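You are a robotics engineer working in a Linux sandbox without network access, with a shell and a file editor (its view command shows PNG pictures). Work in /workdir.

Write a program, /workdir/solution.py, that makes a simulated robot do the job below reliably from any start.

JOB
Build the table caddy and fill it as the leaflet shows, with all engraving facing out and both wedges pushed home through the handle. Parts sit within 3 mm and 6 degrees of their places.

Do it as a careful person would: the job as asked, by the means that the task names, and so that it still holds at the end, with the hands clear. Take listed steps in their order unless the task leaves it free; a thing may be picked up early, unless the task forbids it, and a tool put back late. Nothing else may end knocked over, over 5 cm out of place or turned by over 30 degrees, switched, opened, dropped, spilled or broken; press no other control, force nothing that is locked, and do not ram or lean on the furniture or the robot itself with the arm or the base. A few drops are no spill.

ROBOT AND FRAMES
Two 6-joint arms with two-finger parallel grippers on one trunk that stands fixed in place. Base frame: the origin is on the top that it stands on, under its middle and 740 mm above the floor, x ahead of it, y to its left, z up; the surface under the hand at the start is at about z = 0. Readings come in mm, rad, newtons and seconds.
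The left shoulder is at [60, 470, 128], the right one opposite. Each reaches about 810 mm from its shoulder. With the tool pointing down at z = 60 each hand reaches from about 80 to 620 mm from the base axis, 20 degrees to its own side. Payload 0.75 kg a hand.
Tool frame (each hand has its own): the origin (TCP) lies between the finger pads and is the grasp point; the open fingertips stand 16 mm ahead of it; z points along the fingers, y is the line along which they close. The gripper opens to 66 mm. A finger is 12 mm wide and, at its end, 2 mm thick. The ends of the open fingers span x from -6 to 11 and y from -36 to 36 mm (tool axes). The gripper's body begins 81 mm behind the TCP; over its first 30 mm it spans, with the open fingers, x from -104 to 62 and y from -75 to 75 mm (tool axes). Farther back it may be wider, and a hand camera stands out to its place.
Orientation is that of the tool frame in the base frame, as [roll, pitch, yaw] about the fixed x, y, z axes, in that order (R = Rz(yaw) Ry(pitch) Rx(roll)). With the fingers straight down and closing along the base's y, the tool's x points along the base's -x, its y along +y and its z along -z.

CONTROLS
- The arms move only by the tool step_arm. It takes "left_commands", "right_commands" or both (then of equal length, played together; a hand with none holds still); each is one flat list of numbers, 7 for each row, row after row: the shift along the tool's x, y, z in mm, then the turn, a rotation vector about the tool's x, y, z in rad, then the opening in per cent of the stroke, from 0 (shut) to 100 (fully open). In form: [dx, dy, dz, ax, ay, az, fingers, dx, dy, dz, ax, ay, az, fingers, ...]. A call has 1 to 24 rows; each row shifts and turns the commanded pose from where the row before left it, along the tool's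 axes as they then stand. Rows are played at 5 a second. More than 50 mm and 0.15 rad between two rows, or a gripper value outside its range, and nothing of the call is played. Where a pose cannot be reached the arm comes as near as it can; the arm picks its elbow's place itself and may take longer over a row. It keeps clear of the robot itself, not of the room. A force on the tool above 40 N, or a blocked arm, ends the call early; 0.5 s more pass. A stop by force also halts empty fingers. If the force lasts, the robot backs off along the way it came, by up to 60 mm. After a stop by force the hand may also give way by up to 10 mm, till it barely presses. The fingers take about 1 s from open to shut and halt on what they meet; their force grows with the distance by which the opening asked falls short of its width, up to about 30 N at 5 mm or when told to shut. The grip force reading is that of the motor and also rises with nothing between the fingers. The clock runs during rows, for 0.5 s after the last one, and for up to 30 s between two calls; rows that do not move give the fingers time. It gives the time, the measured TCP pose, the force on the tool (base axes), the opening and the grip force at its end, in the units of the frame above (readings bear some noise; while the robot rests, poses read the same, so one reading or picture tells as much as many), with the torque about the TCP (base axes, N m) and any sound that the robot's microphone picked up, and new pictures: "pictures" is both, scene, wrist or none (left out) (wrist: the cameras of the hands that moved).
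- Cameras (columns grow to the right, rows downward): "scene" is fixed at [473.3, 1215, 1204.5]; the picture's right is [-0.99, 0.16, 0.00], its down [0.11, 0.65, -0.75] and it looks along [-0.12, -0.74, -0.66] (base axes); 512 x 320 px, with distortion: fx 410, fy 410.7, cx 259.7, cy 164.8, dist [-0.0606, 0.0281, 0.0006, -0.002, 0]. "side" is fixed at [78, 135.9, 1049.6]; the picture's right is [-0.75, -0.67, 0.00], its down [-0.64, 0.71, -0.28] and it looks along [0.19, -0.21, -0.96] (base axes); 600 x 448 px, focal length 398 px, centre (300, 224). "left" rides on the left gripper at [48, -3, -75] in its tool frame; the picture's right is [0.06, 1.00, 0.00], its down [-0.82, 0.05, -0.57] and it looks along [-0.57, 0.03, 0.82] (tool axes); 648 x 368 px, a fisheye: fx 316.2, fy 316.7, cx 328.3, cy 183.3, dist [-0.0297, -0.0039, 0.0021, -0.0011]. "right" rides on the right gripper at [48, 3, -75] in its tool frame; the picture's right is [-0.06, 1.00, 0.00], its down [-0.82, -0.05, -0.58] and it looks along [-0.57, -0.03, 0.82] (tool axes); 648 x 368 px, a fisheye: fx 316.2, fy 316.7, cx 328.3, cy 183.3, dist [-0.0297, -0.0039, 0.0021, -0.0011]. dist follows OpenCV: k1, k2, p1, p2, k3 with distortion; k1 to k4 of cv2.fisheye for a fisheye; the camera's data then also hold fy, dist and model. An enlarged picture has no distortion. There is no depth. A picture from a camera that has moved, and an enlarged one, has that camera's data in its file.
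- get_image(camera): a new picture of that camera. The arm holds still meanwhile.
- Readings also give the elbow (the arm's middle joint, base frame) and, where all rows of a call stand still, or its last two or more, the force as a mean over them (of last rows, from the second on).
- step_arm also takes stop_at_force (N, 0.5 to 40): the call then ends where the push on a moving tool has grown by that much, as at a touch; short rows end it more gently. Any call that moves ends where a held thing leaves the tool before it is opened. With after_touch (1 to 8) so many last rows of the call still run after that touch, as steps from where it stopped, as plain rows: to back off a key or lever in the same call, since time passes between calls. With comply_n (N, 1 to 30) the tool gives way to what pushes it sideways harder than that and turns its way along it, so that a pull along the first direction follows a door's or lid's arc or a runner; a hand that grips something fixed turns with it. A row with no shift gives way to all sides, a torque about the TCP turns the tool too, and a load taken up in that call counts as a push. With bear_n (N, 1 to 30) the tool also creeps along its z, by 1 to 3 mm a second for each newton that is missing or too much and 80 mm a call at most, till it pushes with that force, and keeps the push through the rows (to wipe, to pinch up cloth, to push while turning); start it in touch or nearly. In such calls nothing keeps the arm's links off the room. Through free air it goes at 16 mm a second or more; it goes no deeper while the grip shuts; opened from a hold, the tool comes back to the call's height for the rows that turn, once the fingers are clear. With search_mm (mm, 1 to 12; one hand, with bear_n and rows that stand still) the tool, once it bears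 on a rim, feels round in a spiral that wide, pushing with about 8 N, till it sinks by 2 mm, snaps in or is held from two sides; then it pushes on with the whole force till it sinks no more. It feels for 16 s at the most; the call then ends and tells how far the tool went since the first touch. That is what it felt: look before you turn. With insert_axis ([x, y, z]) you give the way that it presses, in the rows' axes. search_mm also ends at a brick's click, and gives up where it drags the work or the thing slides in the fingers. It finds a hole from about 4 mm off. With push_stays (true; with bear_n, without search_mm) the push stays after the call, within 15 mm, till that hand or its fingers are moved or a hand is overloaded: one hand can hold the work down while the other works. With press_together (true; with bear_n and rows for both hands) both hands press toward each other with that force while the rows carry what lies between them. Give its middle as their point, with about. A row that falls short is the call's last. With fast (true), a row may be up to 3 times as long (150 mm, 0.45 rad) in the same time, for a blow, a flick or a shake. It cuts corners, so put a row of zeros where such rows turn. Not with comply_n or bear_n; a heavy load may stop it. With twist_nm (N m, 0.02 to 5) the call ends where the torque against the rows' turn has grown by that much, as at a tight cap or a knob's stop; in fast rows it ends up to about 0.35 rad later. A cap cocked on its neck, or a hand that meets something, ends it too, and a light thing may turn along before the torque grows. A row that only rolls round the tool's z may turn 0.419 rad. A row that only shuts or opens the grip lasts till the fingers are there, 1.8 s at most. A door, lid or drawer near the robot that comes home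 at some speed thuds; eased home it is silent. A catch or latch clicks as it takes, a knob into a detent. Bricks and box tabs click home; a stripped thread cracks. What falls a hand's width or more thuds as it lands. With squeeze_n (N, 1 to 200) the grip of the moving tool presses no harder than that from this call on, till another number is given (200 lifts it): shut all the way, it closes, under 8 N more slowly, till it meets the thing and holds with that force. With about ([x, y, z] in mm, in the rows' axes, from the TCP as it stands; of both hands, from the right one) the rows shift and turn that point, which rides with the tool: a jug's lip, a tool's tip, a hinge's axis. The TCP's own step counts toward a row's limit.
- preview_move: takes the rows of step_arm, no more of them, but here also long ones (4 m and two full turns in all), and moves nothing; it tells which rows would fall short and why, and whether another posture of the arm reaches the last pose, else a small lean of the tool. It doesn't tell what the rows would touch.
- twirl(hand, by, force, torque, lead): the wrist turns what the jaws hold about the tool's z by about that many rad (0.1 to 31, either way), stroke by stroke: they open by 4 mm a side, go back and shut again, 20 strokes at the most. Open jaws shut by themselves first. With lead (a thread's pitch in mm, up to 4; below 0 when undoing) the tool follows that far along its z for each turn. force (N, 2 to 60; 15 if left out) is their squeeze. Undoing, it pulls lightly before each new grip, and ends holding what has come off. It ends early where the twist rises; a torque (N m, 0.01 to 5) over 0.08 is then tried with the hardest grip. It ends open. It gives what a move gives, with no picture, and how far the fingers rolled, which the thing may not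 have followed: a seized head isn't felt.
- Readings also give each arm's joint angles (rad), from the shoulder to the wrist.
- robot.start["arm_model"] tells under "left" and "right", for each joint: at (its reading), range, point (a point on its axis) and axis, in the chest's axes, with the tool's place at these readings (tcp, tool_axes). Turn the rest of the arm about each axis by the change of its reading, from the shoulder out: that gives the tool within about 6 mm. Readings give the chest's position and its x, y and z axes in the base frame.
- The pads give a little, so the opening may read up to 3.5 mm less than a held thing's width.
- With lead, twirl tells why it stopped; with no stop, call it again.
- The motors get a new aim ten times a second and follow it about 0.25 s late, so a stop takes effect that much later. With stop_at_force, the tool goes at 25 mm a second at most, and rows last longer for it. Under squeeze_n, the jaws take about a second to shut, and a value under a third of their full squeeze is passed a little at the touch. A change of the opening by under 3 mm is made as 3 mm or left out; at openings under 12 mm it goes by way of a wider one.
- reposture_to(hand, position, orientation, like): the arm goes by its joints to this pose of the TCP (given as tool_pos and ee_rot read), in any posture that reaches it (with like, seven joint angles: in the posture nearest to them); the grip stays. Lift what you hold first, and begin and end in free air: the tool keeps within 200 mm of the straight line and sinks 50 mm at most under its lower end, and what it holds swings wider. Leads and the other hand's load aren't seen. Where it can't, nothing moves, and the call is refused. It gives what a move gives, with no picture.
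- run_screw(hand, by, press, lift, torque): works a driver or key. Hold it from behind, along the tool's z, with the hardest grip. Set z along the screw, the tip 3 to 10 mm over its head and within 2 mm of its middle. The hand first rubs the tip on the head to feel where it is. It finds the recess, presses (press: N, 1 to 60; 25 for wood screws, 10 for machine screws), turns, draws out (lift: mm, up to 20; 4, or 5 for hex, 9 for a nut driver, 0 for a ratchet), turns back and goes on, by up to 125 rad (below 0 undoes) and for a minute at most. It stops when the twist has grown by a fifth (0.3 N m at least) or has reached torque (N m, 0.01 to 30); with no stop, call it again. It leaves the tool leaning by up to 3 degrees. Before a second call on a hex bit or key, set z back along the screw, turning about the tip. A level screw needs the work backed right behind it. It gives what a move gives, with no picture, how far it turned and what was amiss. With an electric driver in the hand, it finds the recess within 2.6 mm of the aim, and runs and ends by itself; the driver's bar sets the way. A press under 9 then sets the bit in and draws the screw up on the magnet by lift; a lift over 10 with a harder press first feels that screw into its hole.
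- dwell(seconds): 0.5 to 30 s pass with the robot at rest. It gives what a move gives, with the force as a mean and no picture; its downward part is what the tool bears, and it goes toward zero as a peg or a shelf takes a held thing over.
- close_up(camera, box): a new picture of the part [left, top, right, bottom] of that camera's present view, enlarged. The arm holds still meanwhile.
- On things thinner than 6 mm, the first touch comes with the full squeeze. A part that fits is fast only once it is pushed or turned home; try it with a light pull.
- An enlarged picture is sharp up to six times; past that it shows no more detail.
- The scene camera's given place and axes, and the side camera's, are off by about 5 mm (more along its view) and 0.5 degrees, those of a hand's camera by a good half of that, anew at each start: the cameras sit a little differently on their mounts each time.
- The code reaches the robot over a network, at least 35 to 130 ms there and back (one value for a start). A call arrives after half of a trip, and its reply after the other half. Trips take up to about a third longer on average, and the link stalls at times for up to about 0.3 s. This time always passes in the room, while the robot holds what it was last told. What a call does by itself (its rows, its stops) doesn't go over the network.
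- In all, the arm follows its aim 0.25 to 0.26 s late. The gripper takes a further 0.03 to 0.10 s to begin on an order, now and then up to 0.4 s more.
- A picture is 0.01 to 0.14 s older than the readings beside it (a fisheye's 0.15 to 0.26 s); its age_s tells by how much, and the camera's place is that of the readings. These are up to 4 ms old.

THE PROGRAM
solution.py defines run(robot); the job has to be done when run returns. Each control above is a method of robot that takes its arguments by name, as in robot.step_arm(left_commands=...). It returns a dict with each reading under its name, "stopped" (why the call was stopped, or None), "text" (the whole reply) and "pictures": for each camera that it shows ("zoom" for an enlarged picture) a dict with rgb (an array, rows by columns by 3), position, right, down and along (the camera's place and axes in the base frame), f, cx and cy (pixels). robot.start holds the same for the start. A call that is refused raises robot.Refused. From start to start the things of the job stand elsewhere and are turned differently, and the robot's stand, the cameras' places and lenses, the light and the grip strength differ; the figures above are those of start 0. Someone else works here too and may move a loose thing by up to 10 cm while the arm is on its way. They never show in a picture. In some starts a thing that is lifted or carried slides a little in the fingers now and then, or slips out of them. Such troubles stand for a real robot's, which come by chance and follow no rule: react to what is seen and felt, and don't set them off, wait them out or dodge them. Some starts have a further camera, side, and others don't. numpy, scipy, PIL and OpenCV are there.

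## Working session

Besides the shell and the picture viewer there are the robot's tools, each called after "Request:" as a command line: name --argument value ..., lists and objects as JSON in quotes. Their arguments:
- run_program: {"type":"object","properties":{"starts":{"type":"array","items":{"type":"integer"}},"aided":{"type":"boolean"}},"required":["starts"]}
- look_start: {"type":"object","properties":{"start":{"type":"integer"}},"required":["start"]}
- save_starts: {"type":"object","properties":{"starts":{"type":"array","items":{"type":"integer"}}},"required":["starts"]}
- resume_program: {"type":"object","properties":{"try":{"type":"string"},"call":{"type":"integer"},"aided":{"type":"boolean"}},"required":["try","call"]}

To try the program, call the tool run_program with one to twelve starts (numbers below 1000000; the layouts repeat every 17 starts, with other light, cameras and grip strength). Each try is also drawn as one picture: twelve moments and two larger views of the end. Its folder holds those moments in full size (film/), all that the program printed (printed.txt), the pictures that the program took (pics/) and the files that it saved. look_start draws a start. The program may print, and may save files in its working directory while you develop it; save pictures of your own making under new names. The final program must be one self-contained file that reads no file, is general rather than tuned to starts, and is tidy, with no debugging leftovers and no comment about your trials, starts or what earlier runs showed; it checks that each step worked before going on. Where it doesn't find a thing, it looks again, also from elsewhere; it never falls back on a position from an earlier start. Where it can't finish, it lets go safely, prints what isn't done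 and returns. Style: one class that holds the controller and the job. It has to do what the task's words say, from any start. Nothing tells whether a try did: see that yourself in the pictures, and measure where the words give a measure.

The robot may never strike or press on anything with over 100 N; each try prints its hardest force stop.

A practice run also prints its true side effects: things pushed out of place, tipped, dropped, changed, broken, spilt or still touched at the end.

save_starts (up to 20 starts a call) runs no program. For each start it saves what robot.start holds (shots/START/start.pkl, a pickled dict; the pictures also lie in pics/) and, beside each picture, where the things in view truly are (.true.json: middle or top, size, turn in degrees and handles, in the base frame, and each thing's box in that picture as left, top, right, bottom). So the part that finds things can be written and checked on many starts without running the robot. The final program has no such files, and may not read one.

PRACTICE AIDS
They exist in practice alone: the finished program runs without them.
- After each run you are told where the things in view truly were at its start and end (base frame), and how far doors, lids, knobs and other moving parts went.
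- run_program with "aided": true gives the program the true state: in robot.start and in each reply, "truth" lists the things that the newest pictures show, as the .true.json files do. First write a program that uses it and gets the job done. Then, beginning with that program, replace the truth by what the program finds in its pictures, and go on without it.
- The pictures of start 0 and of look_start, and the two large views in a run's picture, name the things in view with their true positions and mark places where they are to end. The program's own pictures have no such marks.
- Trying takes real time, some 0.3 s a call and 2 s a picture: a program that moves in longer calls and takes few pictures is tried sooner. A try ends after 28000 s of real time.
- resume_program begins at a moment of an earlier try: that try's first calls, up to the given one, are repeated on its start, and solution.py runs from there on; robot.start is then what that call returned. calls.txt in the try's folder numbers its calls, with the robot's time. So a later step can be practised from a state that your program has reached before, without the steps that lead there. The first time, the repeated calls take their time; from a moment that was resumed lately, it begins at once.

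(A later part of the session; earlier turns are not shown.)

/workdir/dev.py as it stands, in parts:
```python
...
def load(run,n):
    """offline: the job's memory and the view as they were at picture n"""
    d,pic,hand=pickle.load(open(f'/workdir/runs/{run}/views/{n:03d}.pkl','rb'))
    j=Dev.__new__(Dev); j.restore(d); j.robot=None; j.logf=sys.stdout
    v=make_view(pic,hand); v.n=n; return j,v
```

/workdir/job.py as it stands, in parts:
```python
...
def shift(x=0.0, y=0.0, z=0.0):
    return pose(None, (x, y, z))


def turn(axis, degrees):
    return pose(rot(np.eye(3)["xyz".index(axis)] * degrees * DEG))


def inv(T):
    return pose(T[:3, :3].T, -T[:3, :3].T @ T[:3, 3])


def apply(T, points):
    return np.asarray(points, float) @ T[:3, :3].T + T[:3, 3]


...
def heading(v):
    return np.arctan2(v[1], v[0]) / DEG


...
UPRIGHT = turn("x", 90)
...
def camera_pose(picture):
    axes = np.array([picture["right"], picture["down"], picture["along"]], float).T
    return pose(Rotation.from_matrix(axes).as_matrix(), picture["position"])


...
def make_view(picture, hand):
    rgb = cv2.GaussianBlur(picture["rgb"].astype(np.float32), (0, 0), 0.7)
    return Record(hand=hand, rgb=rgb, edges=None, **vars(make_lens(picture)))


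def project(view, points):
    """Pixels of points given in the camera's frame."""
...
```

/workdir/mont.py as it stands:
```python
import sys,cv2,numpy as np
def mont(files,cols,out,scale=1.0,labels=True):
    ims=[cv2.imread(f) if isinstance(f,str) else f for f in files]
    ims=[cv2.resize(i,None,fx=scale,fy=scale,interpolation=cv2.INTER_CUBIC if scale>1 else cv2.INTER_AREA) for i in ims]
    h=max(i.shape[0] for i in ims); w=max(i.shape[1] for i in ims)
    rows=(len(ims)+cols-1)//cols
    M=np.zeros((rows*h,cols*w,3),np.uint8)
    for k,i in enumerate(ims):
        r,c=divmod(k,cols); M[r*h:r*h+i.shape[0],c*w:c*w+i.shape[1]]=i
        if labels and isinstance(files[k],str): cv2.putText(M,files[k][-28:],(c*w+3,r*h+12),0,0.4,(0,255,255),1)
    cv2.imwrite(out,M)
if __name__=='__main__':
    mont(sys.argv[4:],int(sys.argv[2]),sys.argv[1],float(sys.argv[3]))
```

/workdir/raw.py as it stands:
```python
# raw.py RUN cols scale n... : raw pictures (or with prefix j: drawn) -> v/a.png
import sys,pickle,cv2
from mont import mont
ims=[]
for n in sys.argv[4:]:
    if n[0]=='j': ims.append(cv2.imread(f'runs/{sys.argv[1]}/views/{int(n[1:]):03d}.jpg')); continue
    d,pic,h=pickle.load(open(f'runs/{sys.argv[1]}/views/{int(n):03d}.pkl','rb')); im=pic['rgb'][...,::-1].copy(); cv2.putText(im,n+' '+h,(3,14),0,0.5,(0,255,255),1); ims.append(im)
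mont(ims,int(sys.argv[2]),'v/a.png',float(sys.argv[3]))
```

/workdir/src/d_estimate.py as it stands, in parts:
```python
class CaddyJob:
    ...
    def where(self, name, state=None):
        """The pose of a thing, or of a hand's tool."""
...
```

View /workdir/v/a.png

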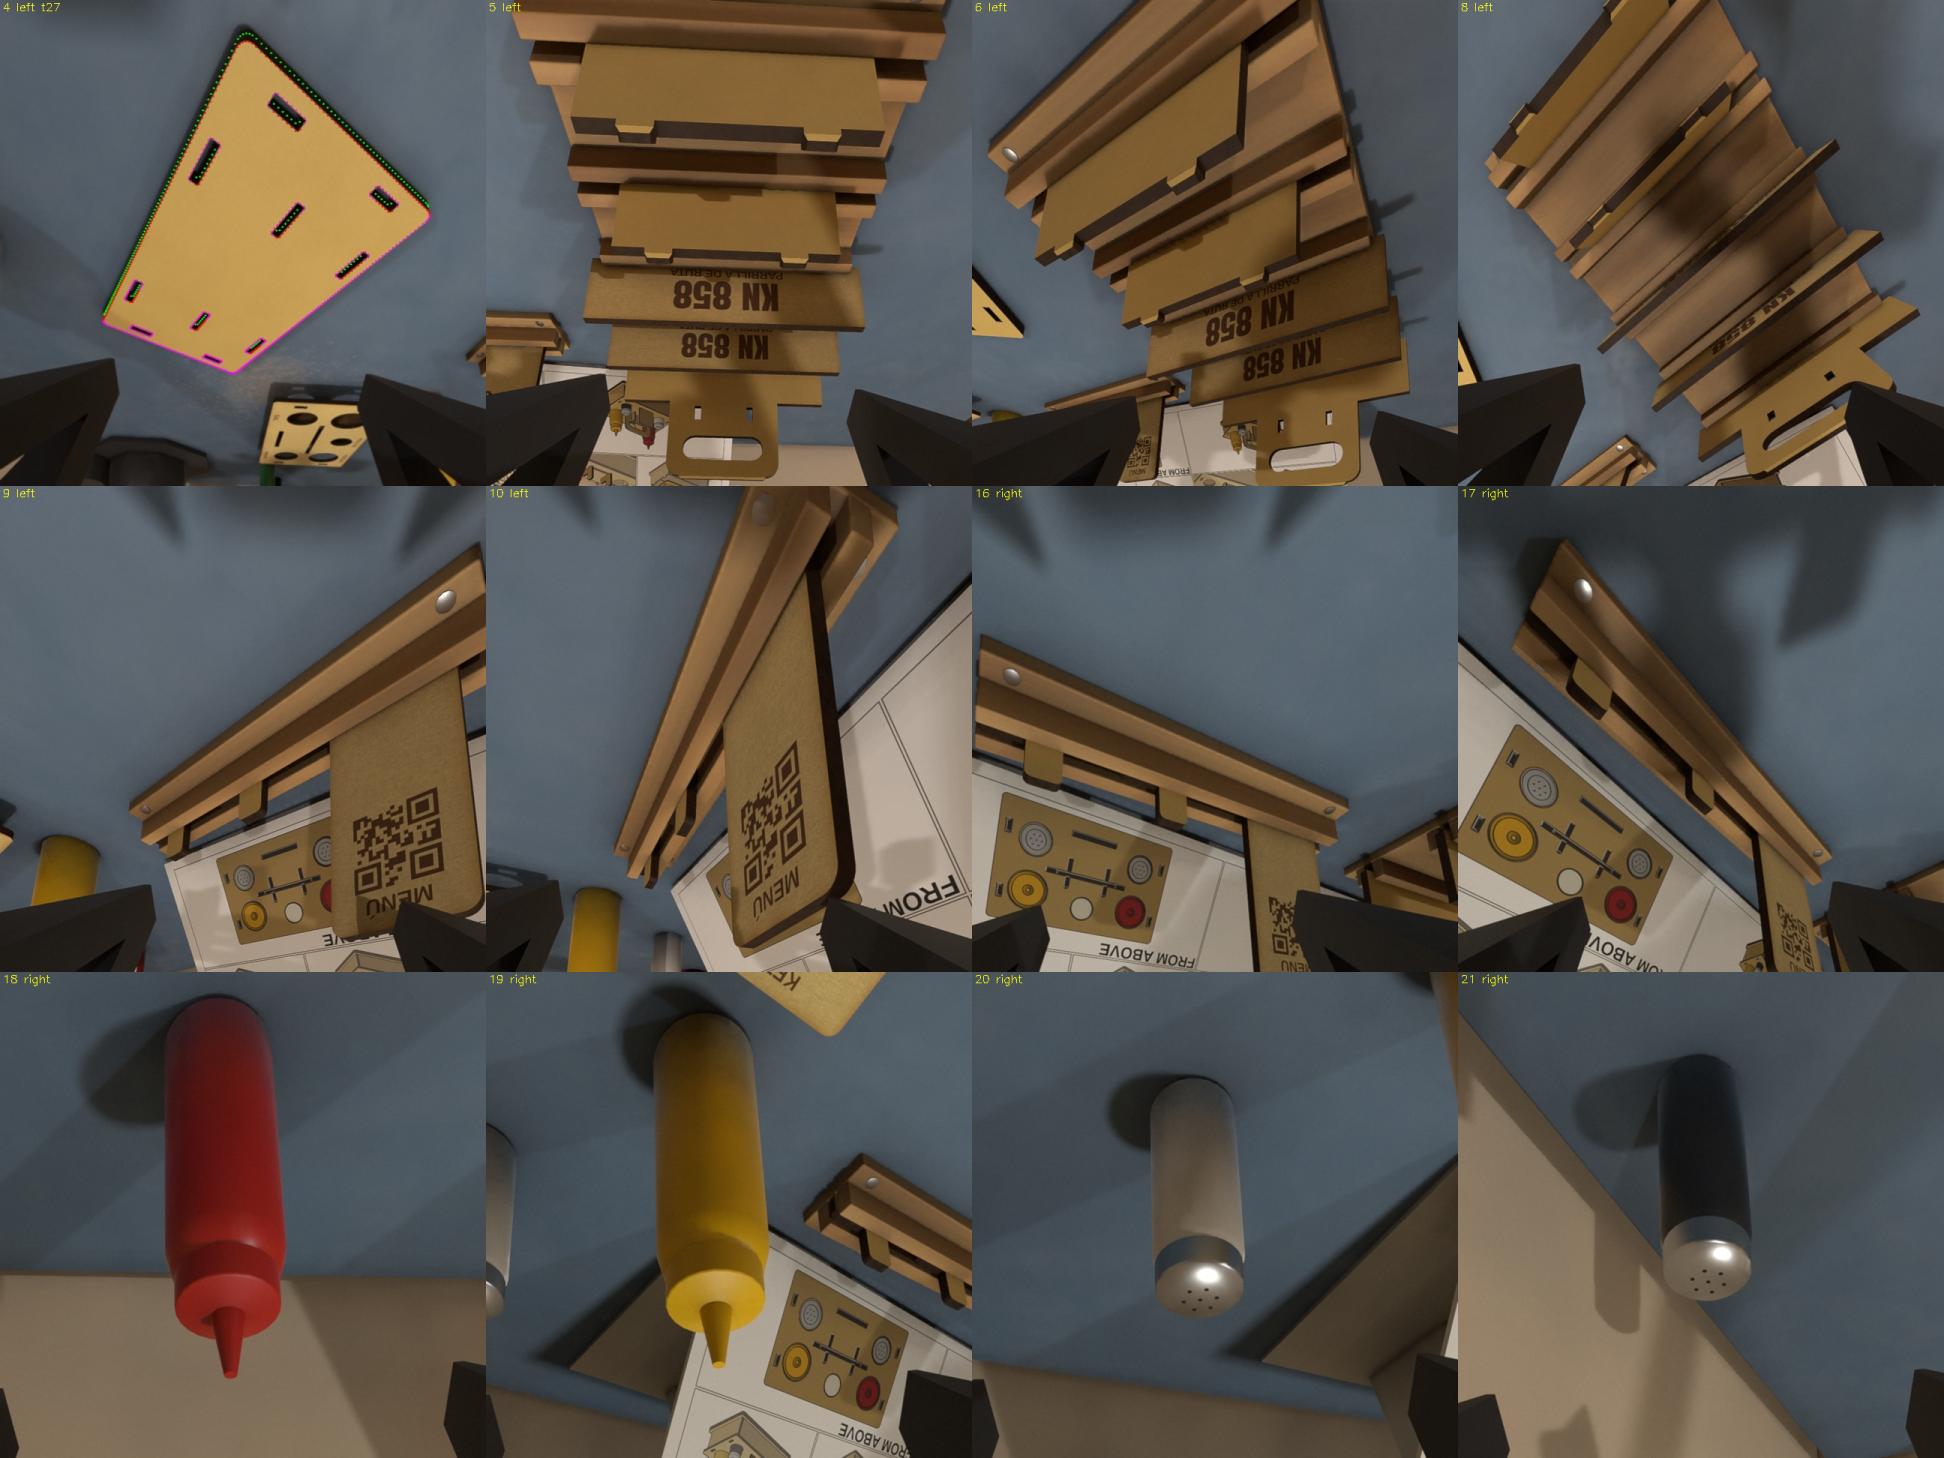

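```bash
cd /workdir && cat > ortho.py <<'EOF'
from dev import *
from mont import mont
def ortho(j,v,T,x0,x1,y0,y1,s=4,grid=10,gain=1.3):
    """plane z=0 of T, x right, y up"""
    X,Y=np.meshgrid(np.arange(x0,x1,1/s),np.arange(y1,y0,-1/s))
    P=apply(inv(j.where(v.hand+' camera'))@T,np.stack([X,Y,0*X],-1)); p=project(v,P).astype(np.float32)
    im=(cv2.remap(v.rgb,p[...,0],p[...,1],cv2.INTER_CUBIC)*gain).clip(0,255).astype(np.uint8)[...,::-1].copy(); ov=im.copy()
    for x in range(int(np.ceil(x0/grid))*grid,int(x1),grid):
        cv2.line(ov,(int((x-x0)*s),0),(int((x-x0)*s),9999),(255,255,0),1)
        if x%(2*grid)==0: cv2.putText(im,str(x),(int((x-x0)*s)+1,10),0,0.35,(0,255,255),1)
    for y in range(int(np.ceil(y0/grid))*grid,int(y1),grid):
        cv2.line(ov,(0,int((y1-y)*s)),(9999,int((y1-y)*s)),(255,255,0),1)
        if y%(2*grid)==0: cv2.putText(im,str(y),(0,int((y1-y)*s)-1),0,0.35,(0,255,255),1)
    return cv2.addWeighted(im,0.8,ov,0.2,0)
EOF
cat > t.py <<'EOF'
from ortho import *
R='014_start14'; ims=[]
for n,p in ((18,(599,-408)),(19,(427,-210)),(20,(516,-280)),(21,(292,-569))):
    j,v=load(R,n); e=j.where('right camera')[:3,3]; b=heading(np.r_[p,0]-e)
    ims.append(ortho(j,v,shift(*p,0)@turn('z',b-90)@UPRIGHT,-35,35,-25,155,4))
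j,v=load(R,16); ims.append(ortho(j,v,shift(442,0,0)@turn('z',90)@UPRIGHT,-160,110,-25,155,4))
a=np.hstack(ims[:4]); b=ims[4]
j,v=load(R,8); c=ortho(j,v,shift(0,0,8),190,510,140,350,3.4)
j,v=load(R,8); d=ortho(j,v,shift(0,0,24),190,510,140,350,3.4)
mont([a,b,c,d],2,'v/a.png',0.9)
EOF
python3 t.py
```

```text
(no output)
```

View /workdir/v/a.png

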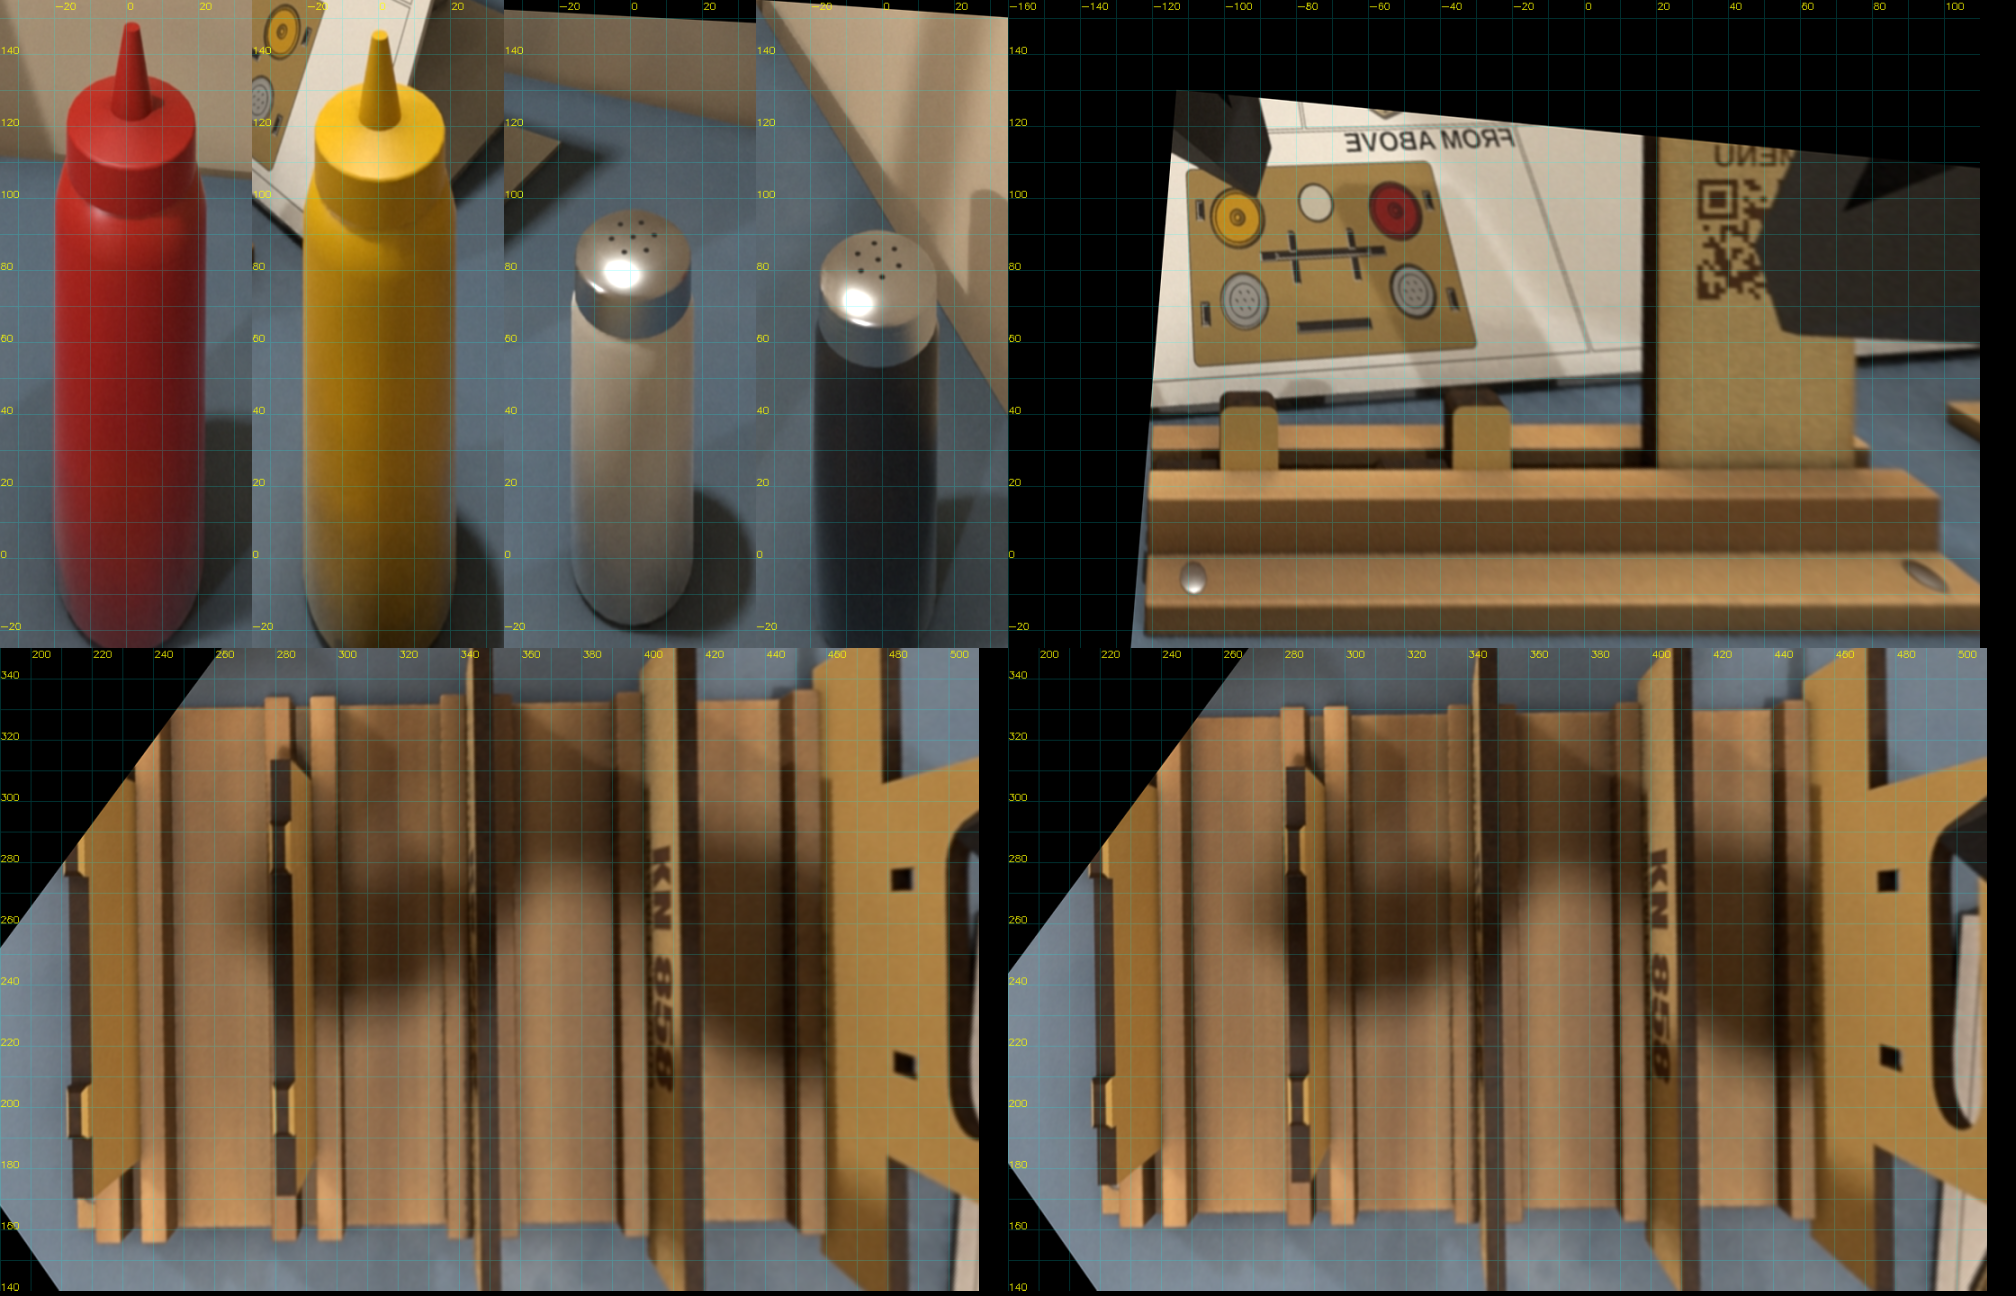

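```bash
cd /workdir && cat > t.py <<'EOF'
from ortho import *
R='014_start14'; ims=[]
for n in (22,23,24):
    j,v=load(R,n); ims.append(v.rgb[...,::-1].astype(np.uint8))
a=np.vstack(ims)
j,v=load(R,23); b=ortho(j,v,np.eye(4),100,780,-720,-170,1.0,25)
j,v=load(R,24); c=ortho(j,v,np.eye(4),100,780,-350,200,1.0,25)
mont([a,np.vstack([c,b])],2,'v/a.png',1)
EOF
python3 t.py
```

```text
(no output)
```

View /workdir/v/a.png

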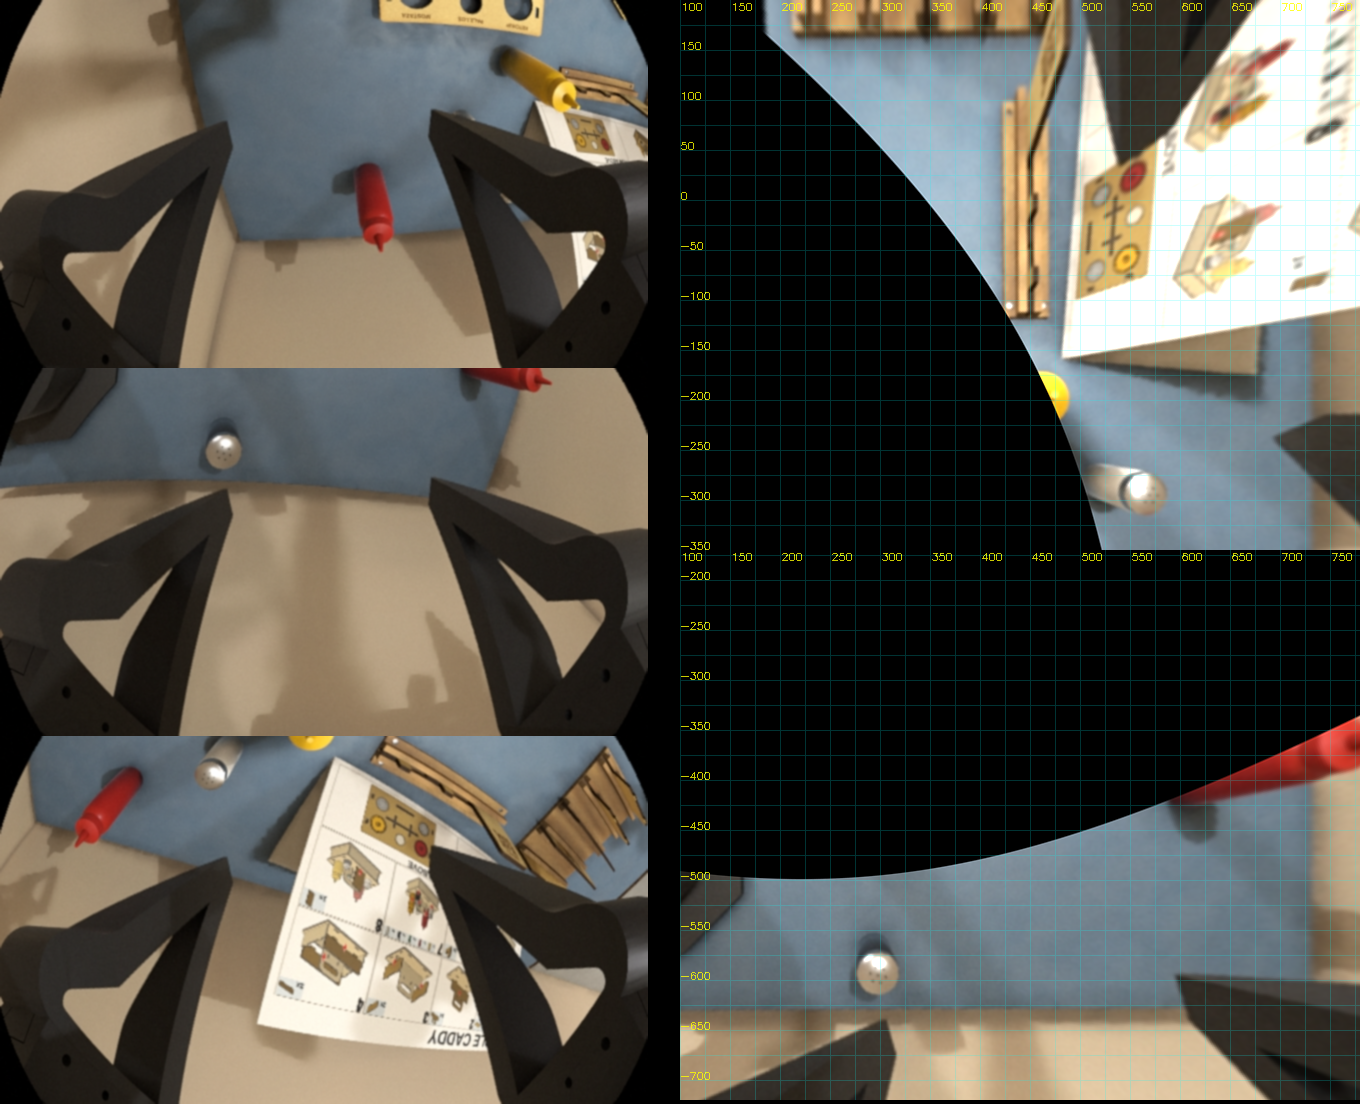

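```bash
cd /workdir; cat > t.py <<'EOF'
from ortho import *
R='014_start14'; ims=[]
for n in (13,15):
    j,v=load(R,n); ims.append((v.rgb[:480,:,::-1]**0.6*9).clip(0,255).astype(np.uint8))
for s in (2,8):
    st=pickle.load(open(f'shots/{s}/start.pkl','rb')); p=st['pictures']['side']; v=make_view(p,'left')
    c=project(v,apply(inv(camera_pose(p)),(290,-260,20))).astype(int)
    ims.append(cv2.resize(p['rgb'][max(c[1]-60,0):c[1]+60,c[0]-81:c[0]+81,::-1],None,fx=4,fy=4,interpolation=cv2.INTER_CUBIC))
mont(ims,2,'v/a.png',1)
EOF
python3 t.py
```

```text
(no output)
```

View /workdir/v/a.png

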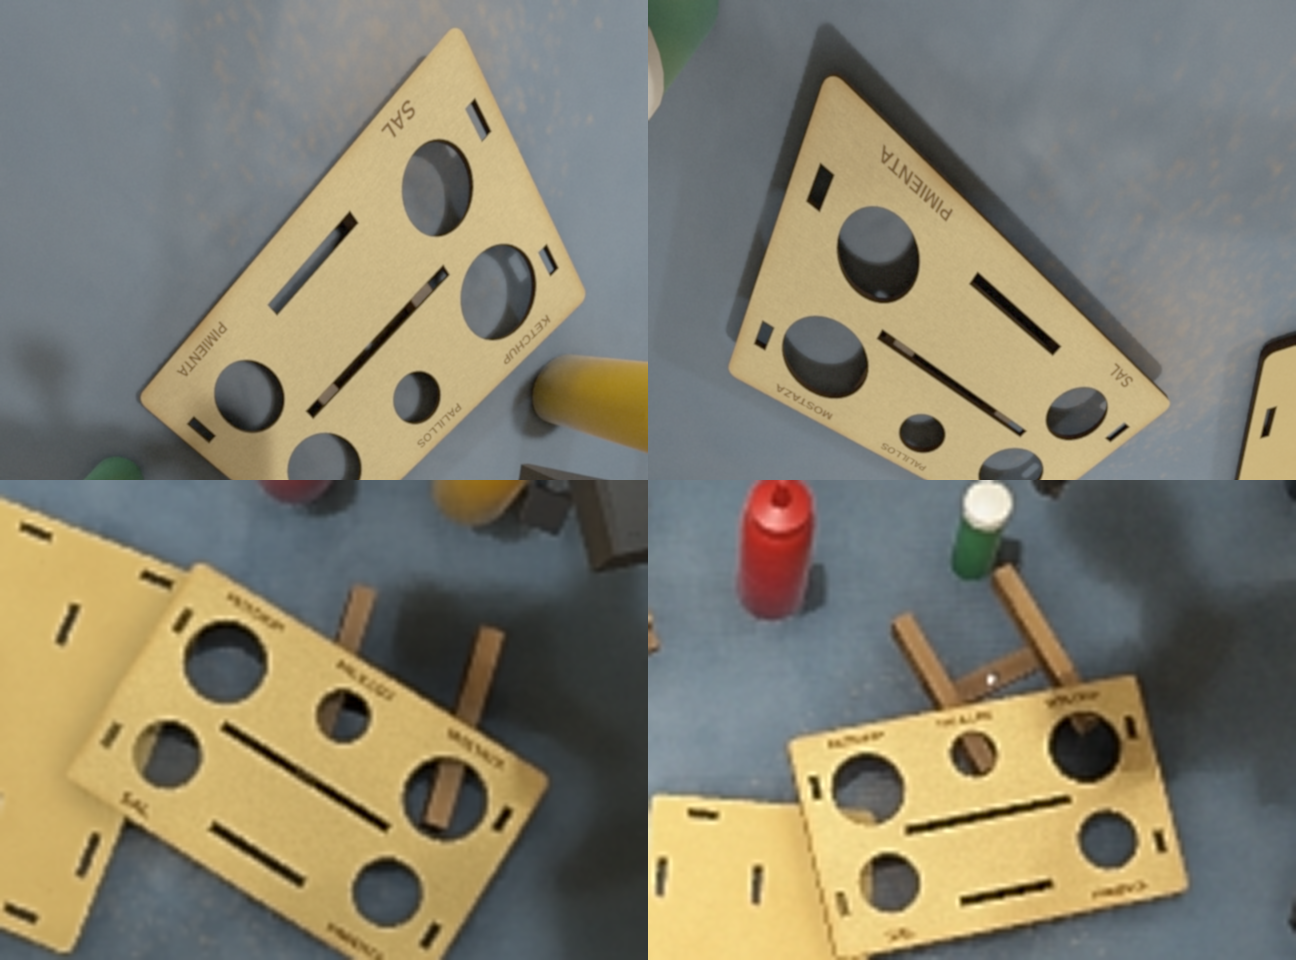

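```bash
cd /workdir; ls; wc -l src/*.py dev.py
```

```text
__pycache__
build.py
cal1.py
cal2.py
dev.py
dump.py
job.py
kin.py
meas1.py
meas2.py
meas3.py
mont.py
ortho.py
pics
plot.py
raw.py
runs
shots
solution.py
src
start0
t.py
tab2.py
tools_cmp.py
tools_tab.py
v
vis.py
xlib.py
  210 src/a_geometry.py
   15 src/b2_models.py
  110 src/b_shapes.py
   94 src/c_pictures.py
  219 src/d_estimate.py
  142 src/e_motion.py
   61 dev.py
  851 total
```

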